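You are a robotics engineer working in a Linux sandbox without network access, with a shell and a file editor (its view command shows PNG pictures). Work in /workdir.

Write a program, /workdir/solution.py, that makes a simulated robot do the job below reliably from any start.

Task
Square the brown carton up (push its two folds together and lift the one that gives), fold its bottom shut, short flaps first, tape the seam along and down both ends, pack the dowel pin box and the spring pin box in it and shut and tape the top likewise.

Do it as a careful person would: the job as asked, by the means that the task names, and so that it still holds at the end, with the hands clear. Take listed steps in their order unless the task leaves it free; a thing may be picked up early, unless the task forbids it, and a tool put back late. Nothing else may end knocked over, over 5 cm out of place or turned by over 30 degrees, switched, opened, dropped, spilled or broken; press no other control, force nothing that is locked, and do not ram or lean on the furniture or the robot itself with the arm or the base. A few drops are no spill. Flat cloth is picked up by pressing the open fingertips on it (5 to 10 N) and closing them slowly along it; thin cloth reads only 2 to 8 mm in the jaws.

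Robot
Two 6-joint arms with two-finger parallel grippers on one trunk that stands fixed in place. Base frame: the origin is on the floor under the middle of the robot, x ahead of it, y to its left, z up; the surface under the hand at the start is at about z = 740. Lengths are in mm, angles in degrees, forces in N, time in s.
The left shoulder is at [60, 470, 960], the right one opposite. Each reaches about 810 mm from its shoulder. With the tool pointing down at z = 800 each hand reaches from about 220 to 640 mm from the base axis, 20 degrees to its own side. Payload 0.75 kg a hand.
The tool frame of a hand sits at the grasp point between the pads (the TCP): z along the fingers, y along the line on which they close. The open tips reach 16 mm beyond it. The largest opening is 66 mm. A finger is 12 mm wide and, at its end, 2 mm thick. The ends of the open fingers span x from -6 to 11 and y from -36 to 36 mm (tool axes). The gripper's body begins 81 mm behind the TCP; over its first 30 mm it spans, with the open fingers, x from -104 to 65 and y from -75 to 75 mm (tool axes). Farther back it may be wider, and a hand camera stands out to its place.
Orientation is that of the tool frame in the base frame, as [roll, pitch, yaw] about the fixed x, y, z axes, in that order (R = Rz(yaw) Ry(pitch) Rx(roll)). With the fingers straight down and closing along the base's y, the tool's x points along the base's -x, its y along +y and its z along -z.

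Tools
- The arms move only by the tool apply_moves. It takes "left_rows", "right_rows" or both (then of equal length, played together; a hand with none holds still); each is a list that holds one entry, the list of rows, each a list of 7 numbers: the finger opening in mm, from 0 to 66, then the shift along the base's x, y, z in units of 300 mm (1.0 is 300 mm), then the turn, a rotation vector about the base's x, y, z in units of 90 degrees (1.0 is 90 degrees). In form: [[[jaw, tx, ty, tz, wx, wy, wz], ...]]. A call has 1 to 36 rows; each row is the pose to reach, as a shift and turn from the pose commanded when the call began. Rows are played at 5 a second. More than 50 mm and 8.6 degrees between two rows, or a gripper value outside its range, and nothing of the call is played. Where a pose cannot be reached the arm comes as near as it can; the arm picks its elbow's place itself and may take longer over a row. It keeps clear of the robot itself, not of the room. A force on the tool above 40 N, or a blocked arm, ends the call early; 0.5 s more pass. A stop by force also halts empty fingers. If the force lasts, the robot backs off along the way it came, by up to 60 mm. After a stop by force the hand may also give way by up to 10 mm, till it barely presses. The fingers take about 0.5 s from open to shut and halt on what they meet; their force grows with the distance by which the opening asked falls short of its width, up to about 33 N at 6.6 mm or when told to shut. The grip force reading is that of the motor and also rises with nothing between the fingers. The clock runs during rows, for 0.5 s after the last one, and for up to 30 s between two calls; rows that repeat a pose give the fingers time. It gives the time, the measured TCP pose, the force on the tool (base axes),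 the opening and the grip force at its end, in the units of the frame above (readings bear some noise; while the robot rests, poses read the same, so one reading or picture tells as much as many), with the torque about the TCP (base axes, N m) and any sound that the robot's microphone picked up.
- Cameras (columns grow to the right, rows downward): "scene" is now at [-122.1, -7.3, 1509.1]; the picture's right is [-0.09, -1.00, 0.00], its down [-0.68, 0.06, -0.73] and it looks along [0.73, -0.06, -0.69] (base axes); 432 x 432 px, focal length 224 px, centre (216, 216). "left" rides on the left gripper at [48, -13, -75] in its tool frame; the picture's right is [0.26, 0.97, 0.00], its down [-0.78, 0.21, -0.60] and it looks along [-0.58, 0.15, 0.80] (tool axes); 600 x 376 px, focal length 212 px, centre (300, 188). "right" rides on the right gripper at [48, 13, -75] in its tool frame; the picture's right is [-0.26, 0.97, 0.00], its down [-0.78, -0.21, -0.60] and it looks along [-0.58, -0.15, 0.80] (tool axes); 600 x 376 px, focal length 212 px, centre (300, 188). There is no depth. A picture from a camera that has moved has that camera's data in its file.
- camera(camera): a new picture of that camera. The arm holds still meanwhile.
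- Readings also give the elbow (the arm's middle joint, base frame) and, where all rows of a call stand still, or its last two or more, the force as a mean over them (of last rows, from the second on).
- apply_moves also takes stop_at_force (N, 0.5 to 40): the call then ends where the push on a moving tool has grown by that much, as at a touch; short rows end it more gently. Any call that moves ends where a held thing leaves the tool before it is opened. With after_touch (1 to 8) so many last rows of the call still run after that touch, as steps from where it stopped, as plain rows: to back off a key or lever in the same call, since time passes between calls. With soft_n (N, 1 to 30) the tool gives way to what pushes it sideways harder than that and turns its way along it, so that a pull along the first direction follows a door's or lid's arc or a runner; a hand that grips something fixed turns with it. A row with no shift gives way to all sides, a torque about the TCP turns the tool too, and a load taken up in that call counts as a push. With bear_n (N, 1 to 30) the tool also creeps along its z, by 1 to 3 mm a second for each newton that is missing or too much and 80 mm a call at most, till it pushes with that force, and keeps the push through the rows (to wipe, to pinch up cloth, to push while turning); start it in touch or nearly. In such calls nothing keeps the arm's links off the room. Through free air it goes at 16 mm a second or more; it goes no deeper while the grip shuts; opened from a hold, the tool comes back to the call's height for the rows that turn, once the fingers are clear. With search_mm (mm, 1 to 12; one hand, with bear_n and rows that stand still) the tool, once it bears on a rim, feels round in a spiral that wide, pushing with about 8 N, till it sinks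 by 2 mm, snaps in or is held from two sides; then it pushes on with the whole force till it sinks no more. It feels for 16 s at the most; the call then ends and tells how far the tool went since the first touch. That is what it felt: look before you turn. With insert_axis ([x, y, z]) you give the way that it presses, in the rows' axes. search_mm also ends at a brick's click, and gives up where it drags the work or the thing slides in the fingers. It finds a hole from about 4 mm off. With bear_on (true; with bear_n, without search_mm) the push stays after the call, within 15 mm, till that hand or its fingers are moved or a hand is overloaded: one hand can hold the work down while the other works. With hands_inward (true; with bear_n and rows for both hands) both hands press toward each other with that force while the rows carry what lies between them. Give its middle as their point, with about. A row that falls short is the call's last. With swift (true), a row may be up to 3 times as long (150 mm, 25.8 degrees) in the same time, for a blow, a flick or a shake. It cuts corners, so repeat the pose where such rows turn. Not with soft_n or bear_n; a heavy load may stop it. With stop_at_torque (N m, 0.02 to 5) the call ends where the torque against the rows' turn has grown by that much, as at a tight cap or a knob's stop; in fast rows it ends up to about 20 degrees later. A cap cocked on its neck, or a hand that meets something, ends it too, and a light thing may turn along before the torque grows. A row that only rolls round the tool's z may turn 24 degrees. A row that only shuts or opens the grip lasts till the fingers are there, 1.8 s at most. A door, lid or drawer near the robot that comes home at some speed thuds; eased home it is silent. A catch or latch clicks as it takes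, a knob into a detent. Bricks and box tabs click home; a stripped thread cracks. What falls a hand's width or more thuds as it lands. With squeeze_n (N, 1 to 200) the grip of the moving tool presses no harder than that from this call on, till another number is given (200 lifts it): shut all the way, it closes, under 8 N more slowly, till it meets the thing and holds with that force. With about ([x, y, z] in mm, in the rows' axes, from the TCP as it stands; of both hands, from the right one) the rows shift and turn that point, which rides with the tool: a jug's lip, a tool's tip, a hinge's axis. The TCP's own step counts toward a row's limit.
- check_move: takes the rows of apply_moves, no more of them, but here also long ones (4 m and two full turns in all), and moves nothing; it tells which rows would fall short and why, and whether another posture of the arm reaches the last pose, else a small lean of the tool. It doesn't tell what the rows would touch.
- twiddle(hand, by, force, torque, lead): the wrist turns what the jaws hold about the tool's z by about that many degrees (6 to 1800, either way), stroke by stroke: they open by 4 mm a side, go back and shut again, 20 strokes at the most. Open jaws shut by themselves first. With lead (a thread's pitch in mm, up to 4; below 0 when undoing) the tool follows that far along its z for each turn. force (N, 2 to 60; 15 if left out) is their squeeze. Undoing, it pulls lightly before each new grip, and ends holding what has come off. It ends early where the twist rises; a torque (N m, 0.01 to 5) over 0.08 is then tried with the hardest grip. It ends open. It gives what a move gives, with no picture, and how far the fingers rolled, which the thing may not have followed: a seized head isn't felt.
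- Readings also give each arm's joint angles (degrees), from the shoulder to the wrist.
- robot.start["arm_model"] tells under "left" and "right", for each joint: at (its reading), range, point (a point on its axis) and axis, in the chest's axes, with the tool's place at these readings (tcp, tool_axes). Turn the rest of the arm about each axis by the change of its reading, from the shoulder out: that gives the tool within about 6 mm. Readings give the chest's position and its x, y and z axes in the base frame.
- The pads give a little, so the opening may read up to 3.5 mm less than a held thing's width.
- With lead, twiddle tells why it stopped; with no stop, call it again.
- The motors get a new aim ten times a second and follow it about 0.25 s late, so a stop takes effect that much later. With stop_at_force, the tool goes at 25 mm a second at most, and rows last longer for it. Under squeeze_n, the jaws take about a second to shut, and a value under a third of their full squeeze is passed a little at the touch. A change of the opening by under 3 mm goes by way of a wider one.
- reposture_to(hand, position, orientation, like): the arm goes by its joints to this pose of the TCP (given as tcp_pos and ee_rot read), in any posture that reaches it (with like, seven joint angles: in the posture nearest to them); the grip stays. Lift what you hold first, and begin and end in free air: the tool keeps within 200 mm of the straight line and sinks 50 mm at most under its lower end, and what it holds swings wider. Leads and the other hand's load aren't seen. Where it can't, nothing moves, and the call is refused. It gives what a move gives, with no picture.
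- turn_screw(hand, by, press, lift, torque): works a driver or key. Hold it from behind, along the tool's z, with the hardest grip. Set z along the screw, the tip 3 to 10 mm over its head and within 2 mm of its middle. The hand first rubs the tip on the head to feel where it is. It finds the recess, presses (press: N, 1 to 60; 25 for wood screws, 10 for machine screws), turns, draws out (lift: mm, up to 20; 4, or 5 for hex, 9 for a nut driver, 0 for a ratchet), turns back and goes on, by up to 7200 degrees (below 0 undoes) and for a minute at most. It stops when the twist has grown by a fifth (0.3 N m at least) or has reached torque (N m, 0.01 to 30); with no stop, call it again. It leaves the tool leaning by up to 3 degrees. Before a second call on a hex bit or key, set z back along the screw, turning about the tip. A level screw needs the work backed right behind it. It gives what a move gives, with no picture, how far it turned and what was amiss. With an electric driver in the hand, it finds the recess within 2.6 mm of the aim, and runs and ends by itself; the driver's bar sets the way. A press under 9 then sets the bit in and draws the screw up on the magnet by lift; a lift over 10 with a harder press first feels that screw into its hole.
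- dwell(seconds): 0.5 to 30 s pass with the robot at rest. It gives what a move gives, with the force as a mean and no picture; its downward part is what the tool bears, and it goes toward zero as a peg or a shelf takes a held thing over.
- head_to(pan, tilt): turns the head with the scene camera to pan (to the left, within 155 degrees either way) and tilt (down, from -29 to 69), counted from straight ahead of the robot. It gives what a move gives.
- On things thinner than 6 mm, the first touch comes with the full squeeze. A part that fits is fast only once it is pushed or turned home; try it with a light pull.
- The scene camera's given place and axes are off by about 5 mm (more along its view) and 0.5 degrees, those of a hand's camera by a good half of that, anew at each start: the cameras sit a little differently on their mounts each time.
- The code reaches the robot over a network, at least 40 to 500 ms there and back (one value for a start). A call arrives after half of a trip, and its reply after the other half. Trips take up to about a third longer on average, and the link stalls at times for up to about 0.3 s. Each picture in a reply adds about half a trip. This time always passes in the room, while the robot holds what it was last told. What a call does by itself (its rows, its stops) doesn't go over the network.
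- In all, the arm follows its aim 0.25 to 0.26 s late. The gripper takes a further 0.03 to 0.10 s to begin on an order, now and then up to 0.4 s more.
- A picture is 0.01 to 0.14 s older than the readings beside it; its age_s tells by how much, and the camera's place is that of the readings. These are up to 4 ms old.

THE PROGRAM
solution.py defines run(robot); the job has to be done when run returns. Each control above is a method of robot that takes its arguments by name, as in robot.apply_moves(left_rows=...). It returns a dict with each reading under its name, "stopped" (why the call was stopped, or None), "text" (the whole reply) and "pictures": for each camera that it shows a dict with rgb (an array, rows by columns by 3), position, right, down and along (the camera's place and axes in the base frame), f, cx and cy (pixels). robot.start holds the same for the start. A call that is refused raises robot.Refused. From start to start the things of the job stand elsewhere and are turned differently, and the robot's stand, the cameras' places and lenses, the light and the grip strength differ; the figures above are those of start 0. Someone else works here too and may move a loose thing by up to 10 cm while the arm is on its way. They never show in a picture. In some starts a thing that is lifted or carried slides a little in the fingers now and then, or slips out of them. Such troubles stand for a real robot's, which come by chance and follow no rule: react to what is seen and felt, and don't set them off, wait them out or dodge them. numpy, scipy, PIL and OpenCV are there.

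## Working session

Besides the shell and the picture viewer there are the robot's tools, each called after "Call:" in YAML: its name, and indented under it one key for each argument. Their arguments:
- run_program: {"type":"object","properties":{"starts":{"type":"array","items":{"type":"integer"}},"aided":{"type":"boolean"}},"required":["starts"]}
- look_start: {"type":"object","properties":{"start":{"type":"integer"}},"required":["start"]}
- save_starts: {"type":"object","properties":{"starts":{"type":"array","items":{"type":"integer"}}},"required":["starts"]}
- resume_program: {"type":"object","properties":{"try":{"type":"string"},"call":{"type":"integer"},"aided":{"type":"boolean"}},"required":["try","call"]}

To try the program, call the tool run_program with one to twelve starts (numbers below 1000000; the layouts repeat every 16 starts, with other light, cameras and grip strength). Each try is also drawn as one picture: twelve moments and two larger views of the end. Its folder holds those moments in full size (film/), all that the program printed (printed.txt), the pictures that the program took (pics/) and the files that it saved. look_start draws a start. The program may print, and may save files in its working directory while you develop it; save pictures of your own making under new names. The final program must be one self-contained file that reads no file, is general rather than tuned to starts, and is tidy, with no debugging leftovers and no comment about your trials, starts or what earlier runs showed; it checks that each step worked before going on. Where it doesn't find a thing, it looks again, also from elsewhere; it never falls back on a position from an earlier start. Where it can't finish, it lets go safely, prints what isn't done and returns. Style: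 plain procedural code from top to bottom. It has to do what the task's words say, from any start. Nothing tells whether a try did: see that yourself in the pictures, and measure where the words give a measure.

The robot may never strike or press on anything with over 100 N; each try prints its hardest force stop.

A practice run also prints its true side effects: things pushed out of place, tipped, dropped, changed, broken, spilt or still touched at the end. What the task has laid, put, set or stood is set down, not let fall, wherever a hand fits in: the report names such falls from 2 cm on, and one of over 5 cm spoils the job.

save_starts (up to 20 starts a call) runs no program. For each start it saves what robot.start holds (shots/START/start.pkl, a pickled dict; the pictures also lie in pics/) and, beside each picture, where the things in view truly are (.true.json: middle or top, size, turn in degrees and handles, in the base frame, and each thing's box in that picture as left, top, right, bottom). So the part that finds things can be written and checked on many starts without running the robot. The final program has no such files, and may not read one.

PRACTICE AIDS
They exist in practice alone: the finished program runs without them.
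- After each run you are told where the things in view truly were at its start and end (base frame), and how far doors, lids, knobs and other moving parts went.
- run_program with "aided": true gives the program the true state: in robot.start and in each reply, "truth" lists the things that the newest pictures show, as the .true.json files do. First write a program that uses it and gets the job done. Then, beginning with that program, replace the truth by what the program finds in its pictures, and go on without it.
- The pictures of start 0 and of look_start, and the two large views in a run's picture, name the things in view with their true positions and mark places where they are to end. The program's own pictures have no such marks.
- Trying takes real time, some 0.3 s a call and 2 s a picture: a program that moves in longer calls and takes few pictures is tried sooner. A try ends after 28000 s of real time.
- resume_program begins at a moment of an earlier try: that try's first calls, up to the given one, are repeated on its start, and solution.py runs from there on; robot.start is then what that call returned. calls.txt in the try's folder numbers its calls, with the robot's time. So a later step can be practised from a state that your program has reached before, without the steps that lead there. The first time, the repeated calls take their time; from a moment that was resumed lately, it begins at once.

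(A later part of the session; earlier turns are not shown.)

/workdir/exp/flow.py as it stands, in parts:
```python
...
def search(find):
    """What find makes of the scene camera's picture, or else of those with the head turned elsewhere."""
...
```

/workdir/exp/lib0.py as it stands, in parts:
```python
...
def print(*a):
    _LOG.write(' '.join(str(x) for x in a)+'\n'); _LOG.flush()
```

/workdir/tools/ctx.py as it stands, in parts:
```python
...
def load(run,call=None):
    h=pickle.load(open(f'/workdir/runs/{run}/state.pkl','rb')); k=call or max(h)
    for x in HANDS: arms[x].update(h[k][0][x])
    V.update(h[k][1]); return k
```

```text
truly, at the start (base frame, mm): dowel pin box middle [618.0, 151.0, 757.0], turned 77.0 degrees; brown carton inside top [273.0, 100.0, 813.0], turned -91.0 degrees; spring pin box middle [618.0, -65.0, 757.0], turned -155.0 degrees; red tape gun middle [415.0, 339.0, 769.0], turned 2.0 degrees; feed unit base middle [562.0, -690.0, 803.0], turned -90.0 degrees; bronze bush middle [502.0, -832.0, 757.0], turned 90.0 degrees; feed roller middle [502.0, -492.0, 759.0], turned 90.0 degrees; brown carton left top flap middle [401.0, 128.0, 748.0], turned to 0.0 degrees (shut 90.0, open 0.0); short sleeve middle [562.0, -832.0, 763.0], turned 90.0 degrees; feed roller middle [502.0, -888.0, 759.0], turned 90.0 degrees; feed roller middle [562.0, -492.0, 759.0], turned 90.0 degrees; bronze bush middle [502.0, -436.0, 757.0], turned 90.0 degrees; brown carton front top flap middle [404.0, 98.0, 742.0], turned to 0.0 degrees (shut 90.0, open 0.0); brown carton left wall middle [318.0, 130.0, 748.0], turned to 2.0 degrees (shut 90.0, open 0.0); kitting board middle [592.0, -492.0, 756.0], turned -90.0 degrees; feed roller middle [562.0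, -888.0, 759.0], turned 90.0 degrees
truly, at the end (base frame, mm): brown carton left top flap middle [383.0, 41.0, 838.0], turned to 92.5 degrees (shut 90.0, open 0.0); brown carton back top flap middle [307.0, 21.0, 843.0], turned to 90.0 degrees (shut 90.0, open 0.0); brown carton front top flap middle [361.0, -27.0, 843.0], turned to 90.4 degrees (shut 90.0, open 0.0); brown carton left wall middle [408.0, 67.0, 792.0], turned to 87.2 degrees (shut 90.0, open 0.0); brown carton back wall middle [282.0, 47.0, 792.0], turned to 92.8 degrees (shut 90.0, open 0.0); brown carton right top flap middle [285.0, -47.0, 839.0], turned to 90.6 degrees (shut 90.0, open 0.0); long pillar middle [682.0, -436.0, 792.0], turned 90.0 degrees; roller shaft middle [682.0, -548.0, 815.0], turned 90.0 degrees; thumb nut middle [622.0, -436.0, 756.0], turned 90.0 degrees; red tape gun middle [420.0, 345.0, 769.0], turned 5.0 degrees; feed roller middle [562.0, -492.0, 759.0], turned 90.0 degrees; feed roller middle [502.0, -492.0, 759.0], turned 90.0 degrees; kitting board middle [592.0, -492.0, 756.0], turned -90.0 degrees
truly, parts that move: brown carton left top flap turns from 90 (shut) to 0 (open) degrees: 0 at the start, -34 to 159.2 on the way, 92.5 at the end; brown carton front top flap turns from 90 (shut) to 0 (open) degrees: 0 at the start, -32.6 to 90.4 on the way, 90.4 at the end; brown carton left wall turns from 90 (shut) to 0 (open) degrees: 2 at the start, 2 to 132.7 on the way, 87.2 at the end; brown carton left bottom flap turns from 90 (shut) to 0 (open) degrees: 0 at the start, 0 to 159.4 on the way, 89.7 at the end; brown carton back top flap turns from 90 (shut) to 0 (open) degrees: 0 at the start, -97 to 90.4 on the way, 90 at the end; brown carton back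 wall turns from 90 (shut) to 0 (open) degrees: 178 at the start, 47.3 to 178 on the way, 92.8 at the end; brown carton back bottom flap turns from 90 (shut) to 0 (open) degrees: 0 at the start, -6.5 to 90.5 on the way, 90 at the end; brown carton front bottom flap turns from 90 (shut) to 0 (open) degrees: 0.2 at the start, 0.2 to 90.4 on the way, 90 at the end
The carton is packed, shut and taped.

start 200008: the program ran to its end; ended at 1768 s after 926 calls; force stops 0; side effects: none; picture: runs/117_start200008/film.png
truly, at the start (base frame, mm): dowel pin box middle [594.0, 82.0, 757.0], turned -163.0 degrees; brown carton inside top [328.0, -14.0, 813.0], turned -80.0 degrees; spring pin box middle [585.0, -167.0, 757.0], turned -99.0 degrees; brown carton back bottom flap middle [312.0, -159.0, 751.0], turned to 0.0 degrees (shut 90.0, open 0.0); brown carton back wall middle [397.0, -144.0, 751.0], turned to 178.0 degrees (shut 90.0, open 0.0); brown carton back top flap middle [482.0, -128.0, 751.0], turned to 0.0 degrees (shut 90.0, open 0.0); brown carton front bottom flap middle [287.0, -22.0, 742.0], turned to 0.0 degrees (shut 90.0, open 0.0); brown carton left bottom flap middle [286.0, 9.0, 748.0], turned to 0.0 degrees (shut 90.0, open 0.0); brown carton left wall middle [367.0, 23.0, 748.0], turned to 2.0 degrees (shut 90.0, open 0.0); brown carton front top flap middle [457.0, 9.0, 742.0], turned to 0.0 degrees (shut 90.0, open 0.0); brown carton left top flap middle [448.0, 38.0, 748.0], turned to 0.0 degrees (shut 90.0, open 0.0)
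truly, at the end (base frame, mm): brown carton left top flap middle [373.0, 49.0, 837.0], turned to 93.5 degrees (shut 90.0, open 0.0); brown carton back top flap middle [299.0, 25.0, 843.0], turned to 89.9 degrees (shut 90.0, open 0.0); brown carton front top flap middle [354.0, -21.0, 843.0], turned to 90.4 degrees (shut 90.0, open 0.0); brown carton left wall middle [396.0, 76.0, 792.0], turned to 88.0 degrees (shut 90.0, open 0.0); brown carton back wall middle [273.0, 49.0, 792.0], turned to 92.0 degrees (shut 90.0, open 0.0); red tape gun middle [449.0, 246.0, 769.0], turned -1.0 degrees; long pillar middle [682.0, -536.0, 792.0], turned 90.0 degrees; brown carton right wall middle [257.0, -72.0, 792.0], turned to 88.0 degrees (shut 90.0, open 0.0)
truly, parts that move: brown carton back bottom flap turns from 90 (shut) to 0 (open) degrees: 0 at the start, -4.7 to 90.5 on the way, 90 at the end; brown carton back wall turns from 90 (shut) to 0 (open) degrees: 178 at the start, 45 to 178 on the way, 92 at the end; brown carton back top flap turns from 90 (shut) to 0 (open) degrees: 0 at the start, -116.4 to 90.5 on the way, 89.9 at the end; brown carton front bottom flap turns from 90 (shut) to 0 (open) degrees: 0 at the start, 0 to 90.6 on the way, 90 at the end; brown carton left bottom flap turns from 90 (shut) to 0 (open) degrees: 0 at the start, 0 to 169.1 on the way, 89.7 at the end; brown carton left wall turns from 90 (shut) to 0 (open) degrees: 2 at the start, 2 to 135 on the way, 88 at the end; brown carton front top flap turns from 90 (shut) to 0 (open) degrees: 0 at the start, -35 to 90.5 on the way, 90.4 at the end; brown carton left top flap turns from 90 (shut) to 0 (open) degrees: 0 at the start, -34.2 to 162.4 on the way, 93.5 at the end
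Trouble while taping the top: stopped in row 18 (left hand): the held thing left the tool; the commanded pose is now the measured one
Trouble while taping the top: the tape is not all there
Trouble while taping the top: stopped in row 11 (left hand): the held thing left the tool; the commanded pose is now the measured one
Trouble while taping the top: stopped in row 12 (left hand): the held thing left the tool; the commanded pose is now the measured one
The carton is packed, shut and taped.

start 200009: the program ran to its end; ended at 1517 s after 815 calls; force stops 0; side effects: none; picture: runs/117_start200009/film.png
truly, at the start (base frame, mm): dowel pin box middle [655.0, 101.0, 757.0], turned -58.0 degrees; brown carton inside top [383.0, 110.0, 813.0], turned -103.0 degrees; spring pin box middle [597.0, -150.0, 757.0], turned -152.0 degrees; brown carton back wall middle [396.0, -37.0, 751.0], turned to 178.0 degrees (shut 90.0, open 0.0); brown carton back bottom flap middle [312.0, -18.0, 751.0], turned to 0.0 degrees (shut 90.0, open 0.0); brown carton left bottom flap middle [353.0, 147.0, 748.0], turned to 0.0 degrees (shut 90.0, open 0.0); brown carton back top flap middle [480.0, -56.0, 751.0], turned to 0.0 degrees (shut 90.0, open 0.0); brown carton front bottom flap middle [342.0, 119.0, 742.0], turned to 0.0 degrees (shut 90.0, open 0.0); brown carton left wall middle [433.0, 129.0, 748.0], turned to 2.0 degrees (shut 90.0, open 0.0); brown carton left top flap middle [514.0, 111.0, 748.0], turned to 0.0 degrees (shut 90.0, open 0.0); brown carton front top flap middle [511.0, 81.0, 742.0], turned to 0.0 degrees (shut 90.0, open 0.0); red tape gun middle [465.0, 339.0, 769.0], turned 2.0 degrees
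truly, at the end (base frame, mm): brown carton left top flap middle [381.0, 44.0, 838.0], turned to 91.3 degrees (shut 90.0, open 0.0); brown carton back top flap middle [305.0, 24.0, 843.0], turned to 90.0 degrees (shut 90.0, open 0.0); brown carton front top flap middle [358.0, -24.0, 843.0], turned to 90.4 degrees (shut 90.0, open 0.0); brown carton left wall middle [406.0, 69.0, 792.0], turned to 87.3 degrees (shut 90.0, open 0.0); brown carton back wall middle [281.0, 51.0, 792.0], turned to 92.7 degrees (shut 90.0, open 0.0); long pillar middle [732.0, -436.0, 792.0], turned 90.0 degrees; feed roller middle [552.0, -492.0, 759.0], turned 90.0 degrees; feed roller middle [612.0, -492.0, 759.0], turned 90.0 degrees; roller shaft middle [732.0, -548.0, 815.0], turned 90.0 degrees; red tape gun middle [459.0, 344.0, 769.0], turned 0.0 degrees; kitting board middle [642.0, -492.0, 756.0], turned -90.0 degrees
truly, parts that move: brown carton back wall turns from 90 (shut) to 0 (open) degrees: 178 at the start, 45 to 178 on the way, 92.7 at the end; brown carton back bottom flap turns from 90 (shut) to 0 (open) degrees: 0 at the start, -5.1 to 90.5 on the way, 90 at the end; brown carton left bottom flap turns from 90 (shut) to 0 (open) degrees: 0 at the start, 0 to 161.9 on the way, 89.7 at the end; brown carton back top flap turns from 90 (shut) to 0 (open) degrees: 0 at the start, -97.1 to 90.4 on the way, 90 at the end; brown carton front bottom flap turns from 90 (shut) to 0 (open) degrees: 0 at the start, 0 to 90.5 on the way, 90 at the end; brown carton left wall turns from 90 (shut) to 0 (open) degrees: 2 at the start, 2 to 135 on the way, 87.3 at the end; brown carton left top flap turns from 90 (shut) to 0 (open) degrees: 0 at the start, -38.4 to 162.5 on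 the way, 91.3 at the end; brown carton front top flap turns from 90 (shut) to 0 (open) degrees: 0 at the start, -34.4 to 90.4 on the way, 90.4 at the end
Trouble while taping the top: the tape is not all there
Trouble while taping the top: the tape is not all there
Not sure: a seam is held by tape, but tape was not seen all along it

start 200010: the program ran to its end; ended at 1164 s after 630 calls; force stops 0; side effects: none; picture: runs/117_start200010/film.png
truly, at the start (base frame, mm): dowel pin box middle [638.0, 197.0, 757.0], turned 149.0 degrees; brown carton inside top [341.0, 59.0, 813.0], turned -79.0 degrees; spring pin box middle [631.0, 62.0, 757.0], turned -71.0 degrees; brown carton back bottom flap middle [327.0, -87.0, 751.0], turned to 0.0 degrees (shut 90.0, open 0.0); brown carton back wall middle [411.0, -70.0, 751.0], turned to 178.0 degrees (shut 90.0, open 0.0); brown carton front bottom flap middle [300.0, 51.0, 742.0], turned to 0.0 degrees (shut 90.0, open 0.0); brown carton back top flap middle [496.0, -54.0, 751.0], turned to 0.0 degrees (shut 90.0, open 0.0); brown carton left bottom flap middle [298.0, 81.0, 748.0], turned to 0.0 degrees (shut 90.0, open 0.0); brown carton left wall middle [379.0, 97.0, 748.0], turned to 2.0 degrees (shut 90.0, open 0.0); brown carton front top flap middle [470.0, 84.0, 742.0], turned to 0.0 degrees (shut 90.0, open 0.0); brown carton left top flap middle [460.0, 112.0, 748.0], turned to 0.0 degrees (shut 90.0, open 0.0); red tape gun middle [430.0, 336.0, 769.0], turned 0.0 degrees
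truly, at the end (base frame, mm): brown carton left top flap middle [385.0, 46.0, 839.0], turned to 90.9 degrees (shut 90.0, open 0.0); brown carton back top flap middle [308.0, 25.0, 843.0], turned to 90.2 degrees (shut 90.0, open 0.0); brown carton front top flap middle [363.0, -23.0, 843.0], turned to 90.4 degrees (shut 90.0, open 0.0); brown carton left wall middle [409.0, 72.0, 792.0], turned to 87.3 degrees (shut 90.0, open 0.0); brown carton back wall middle [284.0, 50.0, 792.0], turned to 92.7 degrees (shut 90.0, open 0.0); long pillar middle [682.0, -436.0, 792.0], turned 90.0 degrees; roller shaft middle [682.0, -548.0, 815.0], turned 90.0 degrees; feed roller middle [562.0, -492.0, 759.0], turned 90.0 degrees; red tape gun middle [432.0, 349.0, 769.0], turned -1.0 degrees; feed roller middle [502.0, -492.0, 759.0], turned 90.0 degrees; kitting board middle [592.0, -492.0, 756.0], turned -90.0 degrees
truly, parts that move: brown carton back bottom flap turns from 90 (shut) to 0 (open) degrees: 0 at the start, -7.1 to 90.5 on the way, 90 at the end; brown carton back wall turns from 90 (shut) to 0 (open) degrees: 178 at the start, 45 to 178 on the way, 92.7 at the end; brown carton front bottom flap turns from 90 (shut) to 0 (open) degrees: 0 at the start, -0.4 to 90.5 on the way, 90 at the end; brown carton back top flap turns from 90 (shut) to 0 (open) degrees: 0 at the start, -97.1 to 90.4 on the way, 90.2 at the end; brown carton left bottom flap turns from 90 (shut) to 0 (open) degrees: 0 at the start, 0 to 161.2 on the way, 89.7 at the end; brown carton left wall turns from 90 (shut) to 0 (open) degrees: 2 at the start, 2 to 135 on the way, 87.3 at the end; brown carton front top flap turns from 90 (shut) to 0 (open) degrees: 0 at the start, -34.8 to 90.4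 on the way, 90.4 at the end; brown carton left top flap turns from 90 (shut) to 0 (open) degrees: 0 at the start, -37.3 to 160.6 on the way, 90.9 at the end
The carton is packed, shut and taped.

start 200011: the program ran to its end; ended at 1192 s after 650 calls; force stops 0; side effects: none; picture: runs/117_start200011/film.png
truly, at the start (base frame, mm): dowel pin box middle [597.0, 185.0, 757.0], turned 27.0 degrees; brown carton inside top [355.0, 109.0, 813.0], turned -91.0 degrees; spring pin box middle [570.0, -1.0, 757.0], turned -54.0 degrees; brown carton left bottom flap middle [317.0, 140.0, 748.0], turned to 0.0 degrees (shut 90.0, open 0.0); brown carton left wall middle [400.0, 138.0, 748.0], turned to 2.0 degrees (shut 90.0, open 0.0); brown carton back bottom flap middle [311.0, -30.0, 751.0], turned to 0.0 degrees (shut 90.0, open 0.0); brown carton front bottom flap middle [313.0, 109.0, 742.0], turned to 0.0 degrees (shut 90.0, open 0.0); brown carton left top flap middle [482.0, 137.0, 748.0], turned to 0.0 degrees (shut 90.0, open 0.0); brown carton back wall middle [397.0, -32.0, 751.0], turned to 178.0 degrees (shut 90.0, open 0.0); red tape gun middle [422.0, 395.0, 769.0], turned 4.0 degrees; brown carton front top flap middle [486.0, 107.0, 742.0], turned to 0.0 degrees (shut 90.0, open 0.0); brown carton back top flap middle [484.0, -33.0, 751.0], turned to 0.0 degrees (shut 90.0, open 0.0)
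truly, at the end (base frame, mm): brown carton left top flap middle [385.0, 44.0, 837.0], turned to 93.7 degrees (shut 90.0, open 0.0); brown carton back top flap middle [309.0, 24.0, 843.0], turned to 90.1 degrees (shut 90.0, open 0.0); brown carton front top flap middle [363.0, -24.0, 843.0], turned to 90.4 degrees (shut 90.0, open 0.0); roller shaft middle [682.0, -448.0, 815.0], turned 90.0 degrees; brown carton left wall middle [410.0, 70.0, 792.0], turned to 87.2 degrees (shut 90.0, open 0.0); long pillar middle [682.0, -336.0, 792.0], turned 90.0 degrees; brown carton back wall middle [285.0, 50.0, 792.0], turned to 92.8 degrees (shut 90.0, open 0.0); brown carton right top flap middle [287.0, -45.0, 837.0], turned to 93.5 degrees (shut 90.0, open 0.0); feed roller middle [562.0, -392.0, 759.0], turned 90.0 degrees; short sleeve middle [562.0, -448.0, 763.0], turned 90.0 degrees; thumb nut middle [622.0, -336.0, 756.0], turned 90.0 degrees; feed roller middle [502.0, -392.0, 759.0], turned 90.0 degrees; toothed pulley middle [622.0, -448.0, 755.0], turned 90.0 degrees; kitting board middle [592.0, -392.0, 756.0], turned -90.0 degrees
truly, parts that move: brown carton left bottom flap turns from 90 (shut) to 0 (open) degrees: 0 at the start, 0 to 160.6 on the way, 89.7 at the end; brown carton left wall turns from 90 (shut) to 0 (open) degrees: 2 at the start, 2 to 135 on the way, 87.2 at the end; brown carton back bottom flap turns from 90 (shut) to 0 (open) degrees: 0 at the start, -6.5 to 90.4 on the way, 90 at the end; brown carton front bottom flap turns from 90 (shut) to 0 (open) degrees: 0 at the start, 0 to 90.5 on the way, 90 at the end; brown carton left top flap turns from 90 (shut) to 0 (open) degrees: 0 at the start, -37.4 to 160.6 on the way, 93.7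 at the end; brown carton back wall turns from 90 (shut) to 0 (open) degrees: 178 at the start, 45 to 178 on the way, 92.8 at the end; brown carton front top flap turns from 90 (shut) to 0 (open) degrees: 0 at the start, -34.6 to 90.5 on the way, 90.4 at the end; brown carton back top flap turns from 90 (shut) to 0 (open) degrees: 0 at the start, -97.1 to 90.4 on the way, 90.1 at the end
The carton is packed, shut and taped.
```

```bash
cd /workdir; ls runs | tail -15; ls runs/117_start200003 runs/117_start200003/pics | tail -60; cat runs/117_start200003/printed.txt; cat tools/ends.py tools/near.py
```

```text
114_start812345
115_start812345
116_start812345
117_start200000
117_start200001
117_start200002
117_start200003
117_start200004
117_start200005
117_start200006
117_start200007
117_start200008
117_start200009
117_start200010
117_start200011
717_scene.json
717_scene.png
723_right.json
723_right.png
724_left.json
724_left.png
731_scene.json
731_scene.png
732_scene.json
732_scene.png
737_scene.json
737_scene.png
753_left.json
753_left.png
764_scene.json
764_scene.png
765_scene.json
765_scene.png
766_scene.json
766_scene.png
771_scene.json
771_scene.png
785_left.json
785_left.png
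793_scene.json
793_scene.png
795_scene.json
795_scene.png
845_scene.json
845_scene.png
846_scene.json
846_scene.png
852_right.json
852_right.png
853_left.json
853_left.png
860_scene.json
860_scene.png
861_scene.json
861_scene.png
866_scene.json
866_scene.png
881_left.json
881_left.png
889_scene.json
889_scene.png
891_scene.json
891_scene.png
941_scene.json
941_scene.png
942_scene.json
942_scene.png
948_right.json
948_right.png
949_left.json
949_left.png
952_scene.json
952_scene.png
953_scene.json
953_scene.png
Trouble while taping the top: the tape is not all there
Trouble while taping the top: stopped in row 12 (left hand): the held thing left the tool; the commanded pose is now the measured one
Trouble while taping the top: the tape is not all there
Not sure: a seam is held by tape, but tape was not seen all along it
"""ends.py RUNPREFIX [first count]: per run, the scene view and the far-end view after each taping"""
import sys,glob,json,re,numpy as np
from PIL import Image,ImageDraw
runs=sorted(glob.glob(f'/workdir/runs/{sys.argv[1]}*'))
if len(sys.argv)>2: runs=runs[int(sys.argv[2]):][:int(sys.argv[3])]
def cam(f):
    j=json.load(open(f)); return j
def pr(j,p):
    d=np.array(p)-j['position']; z=d@j['along']; return j['cx']+j['f']*(d@j['right'])/z,j['cy']+j['f']*(d@j['down'])/z
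rows=[]
for r in runs:
    fs=sorted(glob.glob(r+'/pics/*.json'),key=lambda f:int(re.search(r'/(\d+)_',f[len(r):]).group(1)))
    fs=[f for f in fs if 'true' not in f]
    tiles=[]; scene=None
    for f in fs:
        j=cam(f)
        if 'scene' in f: scene=(f,j); continue
        if 'left' in f and j['along'][0]<-0.6 and j['along'][2]>-0.6 and 800<j['position'][2]<1000 and j['position'][0]>380:
            u,v=pr(scene[1],(321,10,815)); im=Image.open(scene[0][:-4]+'png').crop((int(u-42),int(v-42),int(u+42),int(v+42))).resize((200,200),Image.BICUBIC)
            h=Image.open(f[:-4]+'png').crop((110,0,490,280)).resize((271,200),Image.BICUBIC)
            t=Image.new('RGB',(471,200)); t.paste(im,(0,0)); t.paste(h,(200,0)); ImageDraw.Draw(t).text((2,2),r[-4:]+' '+f.split('/')[-1][:-5],fill='white'); tiles.append(t)
    rows.append(tiles)
W=max(map(len,rows))
S=Image.new('RGB',(475*W,202*len(rows)))
for i,row in enumerate(rows):
    for k,t in enumerate(row): S.paste(t,(475*k,202*i))
S.save('/workdir/view/a.png'); print(S.size)
"""near.py RUNPREFIX...: enlarged near end after each taping"""
import sys,glob,json,re,numpy as np
from PIL import Image,ImageDraw,ImageEnhance
runs=sorted(sum((glob.glob(f'/workdir/runs/{a}*') for a in sys.argv[1:]),[]))
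def pr(j,p):
    d=np.array(p)-j['position']; z=d@j['along']; return j['cx']+j['f']*(d@j['right'])/z,j['cy']+j['f']*(d@j['down'])/z,j['f']/z
tiles=[]
for r in runs:
    fs=[f for f in sorted(glob.glob(r+'/pics/*.json'),key=lambda f:int(re.search(r'/(\d+)_',f[len(r):]).group(1))) if 'true' not in f]
    hits=[]
    for f in fs:
        j=json.load(open(f))
        if 'scene' in f: scene=(f,j); continue
        if 'left' in f and j['along'][0]<-0.6 and j['along'][2]>-0.6 and 800<j['position'][2]<1000 and j['position'][0]>380:
            z=885 if j['position'][2]>915 else 812
            u,v,k=pr(scene[1],(255,-55,z)); h=int(70*k)
            im=Image.open(scene[0][:-4]+'png').convert('RGB').crop((int(u-h),int(v-h),int(u+h),int(v+h))).resize((150,150),Image.LANCZOS)
            im=ImageEnhance.Color(im).enhance(1.3)
            ImageDraw.Draw(im).text((2,138),r.split('start')[1]+' '+scene[0].split('/')[-1][:3],fill='white'); tiles.append(im)
S=Image.new('RGB',(152*8,152*((len(tiles)+7)//8)))
for i,t in enumerate(tiles): S.paste(t,(152*(i%8),152*(i//8)))
S.save('/workdir/view/a.png'); print(S.size)
```

```bash
cd /workdir; grep -n "def " solution.py | head -150; wc -l solution.py
```

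```text
37:def vec(*v):
41:def unit(v):
45:def turn(axis, degrees):
49:def rotvec(R):
53:def matrix(w):
57:def angle(R):
61:def sin(d):
65:def cos(d):
69:def heading(d):
73:def bearing(v):
77:def wrap(d, period=360):
81:def frame(z, y):
87:def rx(d):
91:def ry(d):
95:def rz(d):
101:def links(hand, q, as_read=False):
116:def solve(hand, p, R, near=None, flip=False, as_read=False):
136:def slack(q):
140:def room(hand, poses, flip=False):
152:def call(name, **args):
160:def reading(hand, name):
164:def pose_of(hand):
168:def levers(hand, q, point, force=-Z):
174:def joints(hand):
181:def felt(hand):
185:def goal_of(hand):
189:def lag(hand):
193:def adopt(hand):
199:def command(hand):
210:def between(a, b, t):
214:def steps(a, b, step, turn_step):
218:def play(plan, hold=0, pushes=None, may_stop=False, loose=False, **options):
264:def move(left=None, right=None, step=30, turn_step=6, hold=0, **options):
285:def shift(left=None, right=None, **options):
289:def posture(hand, pose, flip=False):
296:def sweep(ends):
314:def swing(left=None, right=None, flip=False):
318:def repose(hand, q, splits=3):
337:def settle(*hands, tolerance=2, tries=2):
352:def jaws(left=None, right=None, wait=3, **options):
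360:def press(left=None, right=None, rows=5, hold=0):
375:def stance(x, y, course, up):
382:def flat_pose(x, y, course):
386:def course_of(pose):
390:def apart(a, b, period=360):
395:def fingertips(point, along, closing):
400:def tip_of(hand):
405:def raised(pose, height):
409:def reachable(hand, pose, flip=False, need=8, most=60):
416:def hover(hand, pose, flip=False, height=1010):
420:def parked(q):
424:def park(*hands):
431:def come_over(poses, flip=False, height=1010):
439:def approach(poses, flip=False, height=1010):
445:def holds(hand, width, tolerance):
449:def touch_down(*hands):
467:def showing_pose(hand, eye, flat, lean_in, back, roll):
475:def calibrate(flat):
494:def fit_zeros(view, sightings):
498:    def errors(unknowns):
516:def slide_flat(start, end):
518:    def tips(pose, height=0):
536:def square_up(tube, wall, poke_at):
543:    def poke(hand, across, height, lean):
547:    def left(opened, gap=0):
551:    def right(opened, gap=0):
555:    def thrust(opened):
559:    def feel_folds():
568:    def open_to(*angles):
608:def clamp(hand, pose, line, tilt, spot, reach):
619:def carry(poses, lift, line, tilt, spot, squeeze, flip=False, jaw=66, half=103.5):
628:    def both(pose, depth):
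631:    def wide_of(pose):
661:def slew(start, end, firmness):
680:def lay_down(start, end):
686:def stand_up(start, end):
692:    def pinch(tipped, tilt, sign, depth=28):
701:    def route(sign):
725:def short_flap_pose(hand, pose, radius, fold, lean, opening=66):
734:def long_flap_pose(hand, pose, radius, fold, lean, aslant=0.7):
743:def flap_routes(place, pose, way, right_way=None):
747:def begin_at(routes, jaw, height):
756:def fold_short_flaps(pose):
758:    def go(hands, *way, **options):
781:def fold_long_flaps(pose, spread):
783:    def go(hand, *way, force=0, step=5):
807:def spread_short_flaps(pose):
816:def spread_long_flaps(pose):
836:def gun_pose(carton, along, height, pitch, aside=0, hold=GUN_HOLD):
847:def bar_pose(carton, aside, height, along=22, lean=58):
856:def taping_place(up):
861:def handle_pose(gun, tilt=0):
865:def within_roll(gun, route):
874:def take_gun(gun):
876:    def grip_on(pose):
896:def put_gun(gun):
897:    def route(g):
913:def relay_gun(gun, rest, blocks):
917:    def route(at, side, tilt, last_tilt):
933:    def worth(lifting, laying):
959:def hold_flaps(carton):
961:    def flap(radius, fold):
978:def tape_seam(carton):
984:    def hold(pitch):
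987:    def roll(*way, step=6, turn_step=2):
992:    def behind():
997:    def lean_on(axis, wanted, *place, tries=3):
1064:def clearance(pose, shape, blocks):
1075:def gun_blocks(gun):
1079:def box_block(box):
1083:def open_carton_blocks(carton):
1088:def rake_pose(hand, box):
1096:def box_grip(hand, top, back, lean=0):
1101:def plan_fetch(box, blocks):
1127:def rake(hand, box, end, find):
1148:def take_box(hand, box, back, find):
1166:def release_box(hand, above):
1173:def put_box_back(hand, grip):
1181:def stow_box(hand, grip, carton, slot, final):
1186:    def over(offset, height):
1205:def view_of(picture, camera="scene"):
1228:def look(camera="scene"):
1232:def project(view, points):
1237:def in_picture(view, points):
1243:def rays_of(view, pixels):
1247:def at_height(view, pixels, height):
1252:def all_pixels(view):
1256:def sample(image, pixels):
1260:def mesh(pixels, margin, spacing):
1267:def cover(view, pixels, points, softness=1):
1275:def placed(pose, points):
1279:def evidence(strength, least, most, blur=0.15):
1285:def blobs(view, mask, height, low, high):
1294:def climb(worth, start, spread, rounds=14, crowd=32):
1309:def scan(worth, guess, index, values):
1315:def carton_facets(guess, lying, sealed):
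1335:def facet_seen(view, rays, facets):
1343:def tan_of(view):
1352:def carton_measure(view, shape, guess, margin, spacing, shading, edging):
1363:    def measure(trial):
1373:def misfit(view, facets):
1382:def fit_carton(view, lying, sealed, folds, walls, courses):
1384:    def shape(trial):
1387:    def worth_near(guess, *how):
1422:def find_fingertips(view, empty, pose):
1432:    def moved(guess):
1435:    def outline(guess):
1451:def cuboid(low, high):
1455:def drum(x, y, radius, low, high):
1467:def colour_of(view, name):
2094 solution.py
```

```bash
cd /workdir; sed -n 828,1062p solution.py
```

```text
# ---------------------------------------------------------------- tape

GUN_LOAD = 0.5, vec(55, -5, 55)
GUN_HOLD = vec(130, 19, 135), frame(vec(sin(46), 0, -cos(46)), -Y).T


def gun_pose(carton, along, height, pitch, aside=0, hold=GUN_HOLD):
    """The left hand's pose that has the roller at a place of the seam's frame, the handle leading and raised by pitch.

    A low handle also points a little to the left, so that a push on the roller keeps the gun against its stop in the hand."""
    t = carton[1][:, 0]
    left = np.cross(Z, t)
    gun = np.column_stack([-cos(pitch) * t - sin(pitch) * Z, cos(pitch) * Z - sin(pitch) * t, left])
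    R = rz(np.interp(pitch, [10, 50], [6, 0])) @ gun @ hold[1].T
    return carton[0] + along * t + aside * left + (TOP + height) * Z - R @ hold[0], R


def bar_pose(carton, aside, height, along=22, lean=58):
    """The right hand's shut fingers laid across the seam."""
    t = carton[1][:, 0]
    left = np.cross(Z, t)
    d = left * sin(lean) - Z * cos(lean)
    pose = fingertips(carton[0] + along * t + aside * left + (TOP + height) * Z, d, np.cross(t, d))
    return reachable("right", pose, need=14, most=16)


def taping_place(up):
    """Where both hands reach the whole seam best."""
    return stance(315, 8, 43, up) if up < 0 else stance(327, 11, 46, up)


def handle_pose(gun, tilt=0):
    return gun[0] + gun[1] @ vec(50, 0, -7), gun[1] @ frame(vec(sin(tilt), 0, -cos(tilt)), -Y)


def within_roll(gun, route):
    """The gun's pose, turned about the grip as little as the wrist's range asks for a route."""
    for yaw in range(0, 25, 2):
        turned = gun[0] + gun[1] @ (50 * X - 50 * heading(yaw)), gun[1] @ rz(yaw)
        if room("left", route(turned)) > 2:
            break
    return turned


def take_gun(gun):
    """Lift the gun with a light grip, so that it swings against its stop in the hand, then grip it hard."""
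    def grip_on(pose):
        return handle_pose(within_roll(pose, lambda g: [raised(handle_pose(g, 20), z) for z in (0, 130)]), 20)

    grip = grip_on(gun)
    jaws(60, wait=0)
    come_over({"left": grip})
    move([raised(grip, 80), raised(grip, 45)])
    settle("left")
    grip = grip_on(closer_look("left", find_gun, gun, 360))
    move([raised(grip, 35), grip], step=10)
    settle("left", tolerance=3, tries=1)
    jaws(0, wait=5)
    if not holds("left", 22, 4):
        raise Trouble("the fingers did not get the tape gun's handle")
    arms["left"]["load"] = GUN_LOAD
    move(raised(grip, 130), step=10, hold=5, squeeze_n=18)
    move(reachable("left", raised(grip, 330), need=30), step=15, hold=3, squeeze_n=200)
    repose("left", arms["left"]["q"])


def put_gun(gun):
    def route(g):
        return [reachable("left", raised(handle_pose(g, 25), 280), need=2), raised(handle_pose(g, 25), 90), raised(handle_pose(g, 20), 4)]

    gun = within_roll((gun[0] + vec(-6, 10, 0), gun[1]), route)
    high, near, down = route(gun)
    swing(high)
    move(near, step=15)
    settle("left")
    move(down, step=6, may_stop=True)
    arms["left"]["load"] = NO_LOAD
    jaws(0, wait=1, loose=True)
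    jaws(50)
    move(raised(handle_pose(gun, 10), 120), step=10)
    park("left")


def relay_gun(gun, rest, blocks):
    """Lift a fallen gun by the end of its handle so that it hangs, and lay it down on its side plate.

    Where the hand has no room at that end, drag the gun into the open by the middle of its handle."""
    def route(at, side, tilt, last_tilt):
        closing = side * unit(np.cross(Z, gun[1][:, 0]))
        grip = np.maximum(placed(gun, at * X), (0, -999, TABLE + 18)), frame(turn(closing, side * tilt) @ -Z, closing)
        if at > 0:
            dragged = vec(*placed(rest, at * X)[:2], grip[0][2] + 6), rz(course_of(rest) - course_of(gun)) @ grip[1]
            return [raised(grip, 110), grip, raised(grip, 6)], [raised(grip, 6), (between(grip, dragged, 0.5)[0] + 3 * Z, grip[1]), dragged]
        across = closing @ gun[1]
        on_edge = abs(across[2]) > abs(across[1])
        R = rest[1] @ frame(ry(last_tilt) @ -Z, np.sign(-across[2] if on_edge else across[1]) * Y)
        laying = [(placed(rest, vec(np.interp(lean, [55, 85], [nose, 250]), 0, -29) + ry(-lean) @ vec(30 * sin(lean), 0, 282)), R)
                  for lean in range(0, 91, 10)]
        if on_edge:
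            laying[-1] = raised(laying[-1], 15)[0], turn(rest[1][:, 0], -48) @ R
        high = raised(laying[0], 45)
        return [raised(grip, 70), grip, (vec(*gun[0][:2], TABLE + 330), grip[1])], [(high[0], turn(rest[1][:, 1], 35) @ R), high, *laying]

    def worth(lifting, laying):
        free = min(clearance(pose, HAND_SHAPE, blocks) for pose in lifting[:2])
        return min(room("left", lifting), room("left", laying), 8) + min(free, 15) + 10 * (len(laying) > 3)

    nose = 470 - rest[0][0]
    ways = product((-34, 45), (1, -1), (0, 20, -20, 35, -35), (-15, -25, 0))
    lifting, laying = max((route(*way) for way in ways), key=lambda r: worth(*r))
    jaws(60, wait=0)
    come_over({"left": lifting[0]})
    move(lifting[0])
    settle("left")
    move(lifting[1], step=8)
    jaws(0, wait=5)
    if not holds("left", 28, 11):
        raise Trouble("the fingers did not get the fallen tape gun")
    try:
        move(lifting[2], step=10, hold=4)
        swing(laying[0])
    finally:
        if holds("left", 28, 11):
            move(laying, step=10, turn_step=4, may_stop=True)
    jaws(54, wait=4, loose=True)
    shift(-70 * laying[-1][1][:, 2], step=10)
    park("left")


def hold_flaps(carton):
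    """Press one long flap down with the left hand, and lay the right hand's fingers across both in its stead."""
    def flap(radius, fold):
        return long_flap_pose("left", carton, radius, fold, 35)

    jaws(0, 0, wait=0)
    approach({"left": flap(70, 10), "right": bar_pose(carton, -30, 100)}, height=carton[0][2] + 130)
    move(flap(46, 20), step=10)
    settle(*HANDS)
    move([flap(42, 45), flap(41, 65)], step=5, pushes={"left": -6 * Z})
    move(flap(40, 92), step=5, pushes={"left": -15 * Z})
    move(right=bar_pose(carton, 14, 55), step=15)
    settle("right")
    move(right=bar_pose(carton, 16, 0), step=6, pushes={"right": -5 * Z})
    press(-5 * Z, -16 * Z)
    move([flap(44, 55), flap(90, 10)], step=12, pushes={"left": 0 * Z})
    park("left")


def tape_seam(carton):
    """Lay one strip up the near end, along the seam and down the far end, and cut it."""
    t = carton[1][:, 0]
    axes = np.array([t, np.cross(Z, t), Z])
    trim, seen_holds, now = np.zeros(3), [GUN_HOLD, GUN_HOLD], [60]

    def hold(pitch):
        return between(*seen_holds, np.interp(pitch, [10, 78], [0, 1]))

    def roll(*way, step=6, turn_step=2):
        now[0] = way[-1][2]
        poses = [gun_pose(carton, s + trim[0], z + trim[2], pitch, trim[1] + sum(aside), hold(pitch)) for s, z, pitch, *aside in way]
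        move(poses, step=step, turn_step=turn_step)

    def behind():
        """How far the roller stays behind its goal, along the seam, aside and upward."""
        (p, R), (p_felt, R_felt) = goal_of("left"), felt("left")
        return axes @ (p - p_felt + (R - R_felt) @ hold(now[0])[0])

    def lean_on(axis, wanted, *place, tries=3):
        """Move the goal till the roller bears on the carton with the wanted give."""
        for _ in range(tries):
            roll(place, step=5)
            error = wanted - behind()[axis]
            if abs(error) < (3, 0, 1.5)[axis]:
                return
            trim[axis] += np.clip(error, -10, 10)

    roll((0, 110, 60, 200), (40, 80, 30, 100), (90, 45, 10, 25), step=25, turn_step=5)
    seen_holds[:] = [see_held_gun(GUN_HOLD)] * 2
    roll((20, 85, 45, 60), (-115, 60, 78, 25), step=25, turn_step=5)
    seen_holds[1] = see_held_gun(seen_holds[0])
    roll((-148, 35, 78), (-148, 0, 84), (-140, -62, 94, -4), step=15, turn_step=4)
    roll((-112, -60, 94, -4), step=4)
    lean_on(0, 21, -86, -52, 94, -4)
    for height in range(-2, 48, 8):
        on_corner = behind()[0] < 10
        roll((-86, height, 94, -4), step=4)
        if on_corner or behind()[0] < 5:
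            break
    trim[2], state["heard"] = height - 8, ""
    roll((-82, 8, 86, -2), (-76, -8, 78))
    lean_on(2, -19, -70, -8, 78)
    if behind()[0] > 20:
        raise Trouble("the roller caught on the carton's edge")
    trim[0] = 0
    roll((-35, -8, 78), step=5)
    press(right=0 * Z, rows=2)
    move(right=[bar_pose(carton, *w) for w in ((15, 22, 30), (-50, 35, 30), (-50, 30, -75), (-38, 10, -76))], step=20)
    move(right=bar_pose(carton, -38, -4, -76), step=6)
    press(right=-16 * Z)
    for along, pitch in ((-15, 68), (5, 54), (25, 38), (45, 22), (62, 8)):
        lean_on(2, np.interp(pitch, [10, 50], [-17.5, -19]), along, -8, pitch, -3, tries=1)
    for along in range(76, 180, 8):
        roll((along, -8, 4, -4), step=4)
        if behind()[2] > -7:
            break
    upright = carton[1][2, 2] > 0
    for trim[0] in along - 121 + vec(0, 6, 12):
        roll((121, -12, 3, -6))
        if behind()[2] > -5:
            break
    state.update({"strip torn": "snap" in state["heard"], "heard": ""})
    trim[1] = -9 if upright else 1
    lean_on(0, -15, 102, -12, 3, tries=2)
    if "rip" not in state["heard"]:
        trim[1] += -10 if upright else 10
        roll((102, -12, 3), step=4)
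    roll((102, -42, 3), step=4)
    roll((110, -42, 20), (114, -44, 40), (114, -44, 78), step=5, turn_step=3)
    roll((140, -40, 75), (160, 20, 65), (100, 110, 60, 200), step=20, turn_step=5)
    press(right=0 * Z, rows=2)
    move(right=[bar_pose(carton, -38, 15, -76), bar_pose(carton, -70, 70, -76)], step=15)
    park("right")


# ---------------------------------------------------------------- packing

HAND_SHAPE = np.array([[x, y, -72] for x in (-20, 20) for y in range(-78, 79, 26)]
                      + [[x, y, z] for x, z in ((65, -70), (65, -95), (-70, -95), (-120, -95), (-120, -140)) for y in (-28, 28)]
                      + [[x, y, z] for x in (-38, 38) for y in (-38, 38) for z in (-125, -165, -205)], float)
FINGER_SHAPE = np.array([[x, y, z] for x, y, z in product((-8, 8), (-38, 38), (16, -5))], float)
BOX_LOAD, BOX_GRIP, BOX_WIDTHS = (0.2, 10 * Z), 22, (40, 10)
BOX_OUTLINE = np.array([[x, y, -15] for x in (-55, -27, 0, 27, 55) for y in (-22.5, 0, 22.5)], float)
```

```bash
cd /workdir; n=$(grep -n "def band_contrast" solution.py | cut -d: -f1); sed -n "$((n-45)),$((n+75))p" solution.py; echo ......; n=$(grep -n "def persist" solution.py | cut -d: -f1); echo $n; grep -n "^def " solution.py | tail -50
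```

```text
              if not near or np.linalg.norm(p - near[0]) < within]
    return found or fit_on_table(view, models if near else [upright], starts, 1200, 0.75)


def find_packed_box(view, carton, near):
    """The pose of a pale label that shows through the carton's opening."""
    opening = cover(view, all_pixels(view), placed(carton, cuboid((-98, -66, HALF_HIGH), (98, 66, HALF_HIGH))))
    pale = cv2.GaussianBlur(np.log(view["tint"][..., 2]), (0, 0), 0.7)
    floor = sample(pale, project(view, placed(carton, np.array([[x, -62, -50] for x in range(-80, 81, 10)]))))
    return fit_on_table(view, [[(evidence(pale - np.percentile(floor, 30), 0.25, 0.45) * opening, [LABEL])]], [near], 700)


def find_held_gun(view, hold):
    """Where the roller is and how the gun is turned, in the left tool's axes; None if it is not near the expected hold."""
    p, R = felt("left")

    def held(change):
        G = matrix(np.radians(change[:3])) @ hold[1]
        return change[3:] + G @ (hold[1].T @ hold[0]), G

    def pose(change):
        roller, G = held(change)
        return p + R @ (roller - G @ ROLLER), R @ G

    red, darker = colour_of(view, "red"), cv2.blur(view["light"], (13, 13)) - view["light"]
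    orange = np.maximum(colour_of(view, "orange"), -np.clip(1 + 6 * darker, 0, 1))
    layers = [(red, [HUB]), (np.maximum(red, 0), [HANDLE]), (orange, [ROLL, TAPE_RUN]), (np.clip(5 * darker - 1, -1, 3), [ROLLER_END])]
    change = np.zeros(6)
    for reach, spread, rounds in ((70, (5, 8, 5, 2, 2, 2), 8), (20, (2, 2, 2, 2, 2, 2), 14)):
        measure = solids_measure(view, layers, pose(change), reach)
        change = climb(lambda c: measure(pose(c))[0] - 40 * ((c / (5, 10, 5, 3, 3, 3)) ** 2).sum(), change, spread, rounds, 24)
    agreed, most = measure(pose(change))
    return held(change) if agreed > 0.55 * most else None


def tape_contrast(view, middles, across):
    """How much deeper in colour, and how much brighter, places along a strip are than the card on both sides."""
    def across_strip(image):
        shifts = np.array([-50, -42, -8, 0, 8, 42, 50])[:, None, None] * across
        values = sample(image, project(view, middles + shifts))
        return values[2:5].mean(0) - np.minimum(values[:2].mean(0), values[5:].mean(0))

    return across_strip(view["red"] + view["yellow"]), across_strip(view["light"])


def band_contrast(view, middles, across):
    """How much deeper in colour than the card on either side a band through these places, or just beside them, is at the least."""
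    shifts = np.arange(-56, 57, 8)[:, None, None] * across
    values = sample(view["red"] + view["yellow"], project(view, middles + shifts))
    return max((values[k - 1:k + 2].mean(0) - np.maximum(values[k - 5], values[k + 5])).min() for k in range(5, 10))


def outline_of(view, points):
    return cover(view, all_pixels(view), points)

# ---------------------------------------------------------------- keeping track of things

OUTLOOKS = {"pan": 5, "tilt": 52}, {"pan": -12, "tilt": 57}, {"pan": 22, "tilt": 46}
COLOURS = {"dowel pin box": "blue", "spring pin box": "yellow"}
UNFOLDED, AJAR, SHUT = np.zeros(4), vec(90, 48, 90, 48), np.full(4, 90.0)
GUN_ASIDE = vec(455, 159, TABLE + 29), np.eye(3)

known = {"up": 0, "bottom shut": False, "folds": UNFOLDED, "walls": (2,), "courses": (70, 110), "slots": {}, "doubts": []}
places = {}


def search(find):
    """What find makes of the scene camera's picture, or else of those with the head turned elsewhere."""
    found = find(look())
    for outlook in OUTLOOKS[1:]:
        if found is None:
            call("head_to", **outlook)
            found = find(look())
            call("head_to", **OUTLOOKS[0])
    return found


def layout(case):
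    """Whether the carton lies, and whether the end that is down or far is shut."""
    return case["up"] == 0, case["up"] > 0 or (case["up"] == 0 and case["bottom shut"])


def fit_as(view, **changes):
    case = {**known, **changes}
    return fit_carton(view, *layout(case), case["folds"], case["walls"], case["courses"])


def see_carton(**changes):
    """Find the carton, expecting it as it was but for these changes; its pose."""
    def find(view):
        known.setdefault("view", view)
        for courses in (known["courses"], (0, 45, 90, 135)):
            guess, _, wrong = fit_as(view, courses=courses)
            if wrong < 0.22:
                return guess
        return None

    known.update(changes)
    known.pop("view", None)
    guess = search(find)
    if guess is None:
        raise Trouble("the carton was not found")
    facets = carton_facets(guess, *layout(known))
    known.update(pose=stance(*guess[:3], known["up"]), courses=(guess[2],), wall=guess[3], seen_folds=guess[4:],
                 corners=np.concatenate([facets[:, 0], facets.sum(1), facets[:, :2].sum(1), facets[:, ::2].sum(1)]))
    return known["pose"]


def check_unmoved():
    """Trouble if card shows next to the carton where the last look at it showed none."""
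    before, outline = known["view"], outline_of(known["view"], known["corners"])
    bare = cv2.erode((tan_of(before) < -0.3).astype(np.uint8), np.ones((3, 3))) * cv2.dilate(outline, np.ones((61, 61)))
    news = cv2.erode((tan_of(look()) > 0.5) * bare, np.ones((2, 2))).sum()
    if news > 110:
        raise Trouble("the carton has been moved")


def closer_look(hand, find, expected, period):
    """A thing's pose as the hand's camera sees it from just above; Trouble if it has been moved."""
    seen = find(look(hand), expected) or raised(expected, -3)
    if (apart(seen, expected, period) > (30, 20)).any():
......
2068
1528:def find_fallen_gun(views, near=None):
1558:def find_box(view, colour, near, shown, within):
1575:def find_packed_box(view, carton, near):
1583:def find_held_gun(view, hold):
1606:def tape_contrast(view, middles, across):
1616:def band_contrast(view, middles, across):
1623:def outline_of(view, points):
1637:def search(find):
1648:def layout(case):
1653:def fit_as(view, **changes):
1658:def see_carton(**changes):
1679:def check_unmoved():
1688:def closer_look(hand, find, expected, period):
1696:def obstacles():
1702:def within_grasp(gun):
1709:def right_fallen_gun():
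1723:def see_gun(tries=3):
1740:def see_held_gun(expected):
1747:def box_finder(name):
1759:def see_box(name, closely=False):
1775:def flaps_shut():
1780:def seam_taped():
1803:def let_go():
1815:def gun_rest():
1820:def use_gun(gun, then, work=None):
1836:def bring(place, within):
1847:def work_place(up):
1851:def lay_flat_ready():
1867:def note_boxes():
1875:def get_ready(attempt):
1887:def clear_gun_away(attempt):
1892:def square_carton(attempt):
1906:def turn_over(motion, end, folds):
1924:def stand_on_top(attempt):
1928:def lay_on_side(attempt):
1934:def stand_on_bottom(attempt):
1938:def bend_flaps(motion, flaps, folds, least, most, attempt):
1950:def shut_short_flaps(attempt):
1954:def shut_long_flaps(attempt):
1958:def open_short_flaps(attempt):
1962:def open_long_flaps(attempt):
1966:def lay_strip():
1971:def tape(attempt):
1993:def choose_box(closely):
2008:def fetch_box(closely):
2031:def box_lies_in(slot):
2037:def pack_box(attempt):
2049:def put_gun_home(attempt):
2068:def persist(name, step, tries=5):
2082:def run(robot):
```

```bash
cd /workdir; cat > tools/nearhand.py <<'E'
"""nearhand.py RUNPREFIX: right-hand near-end pictures"""
import sys,glob,json,re,numpy as np
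from PIL import Image,ImageDraw
runs=sorted(sum((glob.glob(f'/workdir/runs/{a}*') for a in sys.argv[1:]),[]))
tiles=[]
for r in runs:
    fs=[f for f in sorted(glob.glob(r+'/pics/*.json'),key=lambda f:int(re.search(r'/(\d+)_',f[len(r):]).group(1))) if 'true' not in f]
    prev=None
    for f in fs:
        j=json.load(open(f))
        if 'left' in f and j['along'][0]<-0.6 and j['along'][2]>-0.6 and 800<j['position'][2]<1000 and j['position'][0]>380 and 'right' in prev:
            im=Image.open(prev[:-4]+'png').convert('RGB').crop((120,20,480,320)).resize((300,250),Image.LANCZOS)
            ImageDraw.Draw(im).text((2,238),r.split('start')[1]+' '+prev.split('/')[-1][:3],fill='white'); tiles.append(im)
        prev=f
n=5
S=Image.new('RGB',(302*n,252*((len(tiles)+n-1)//n)))
for i,t in enumerate(tiles): S.paste(t,(302*(i%n),252*(i//n)))
S.save('/workdir/view/a.png'); print(S.size)
E
python tools/nearhand.py 117_start200003 117_start200008 117_start200009 117_start200002 117_start200004
```

```text
(1510, 756)
```

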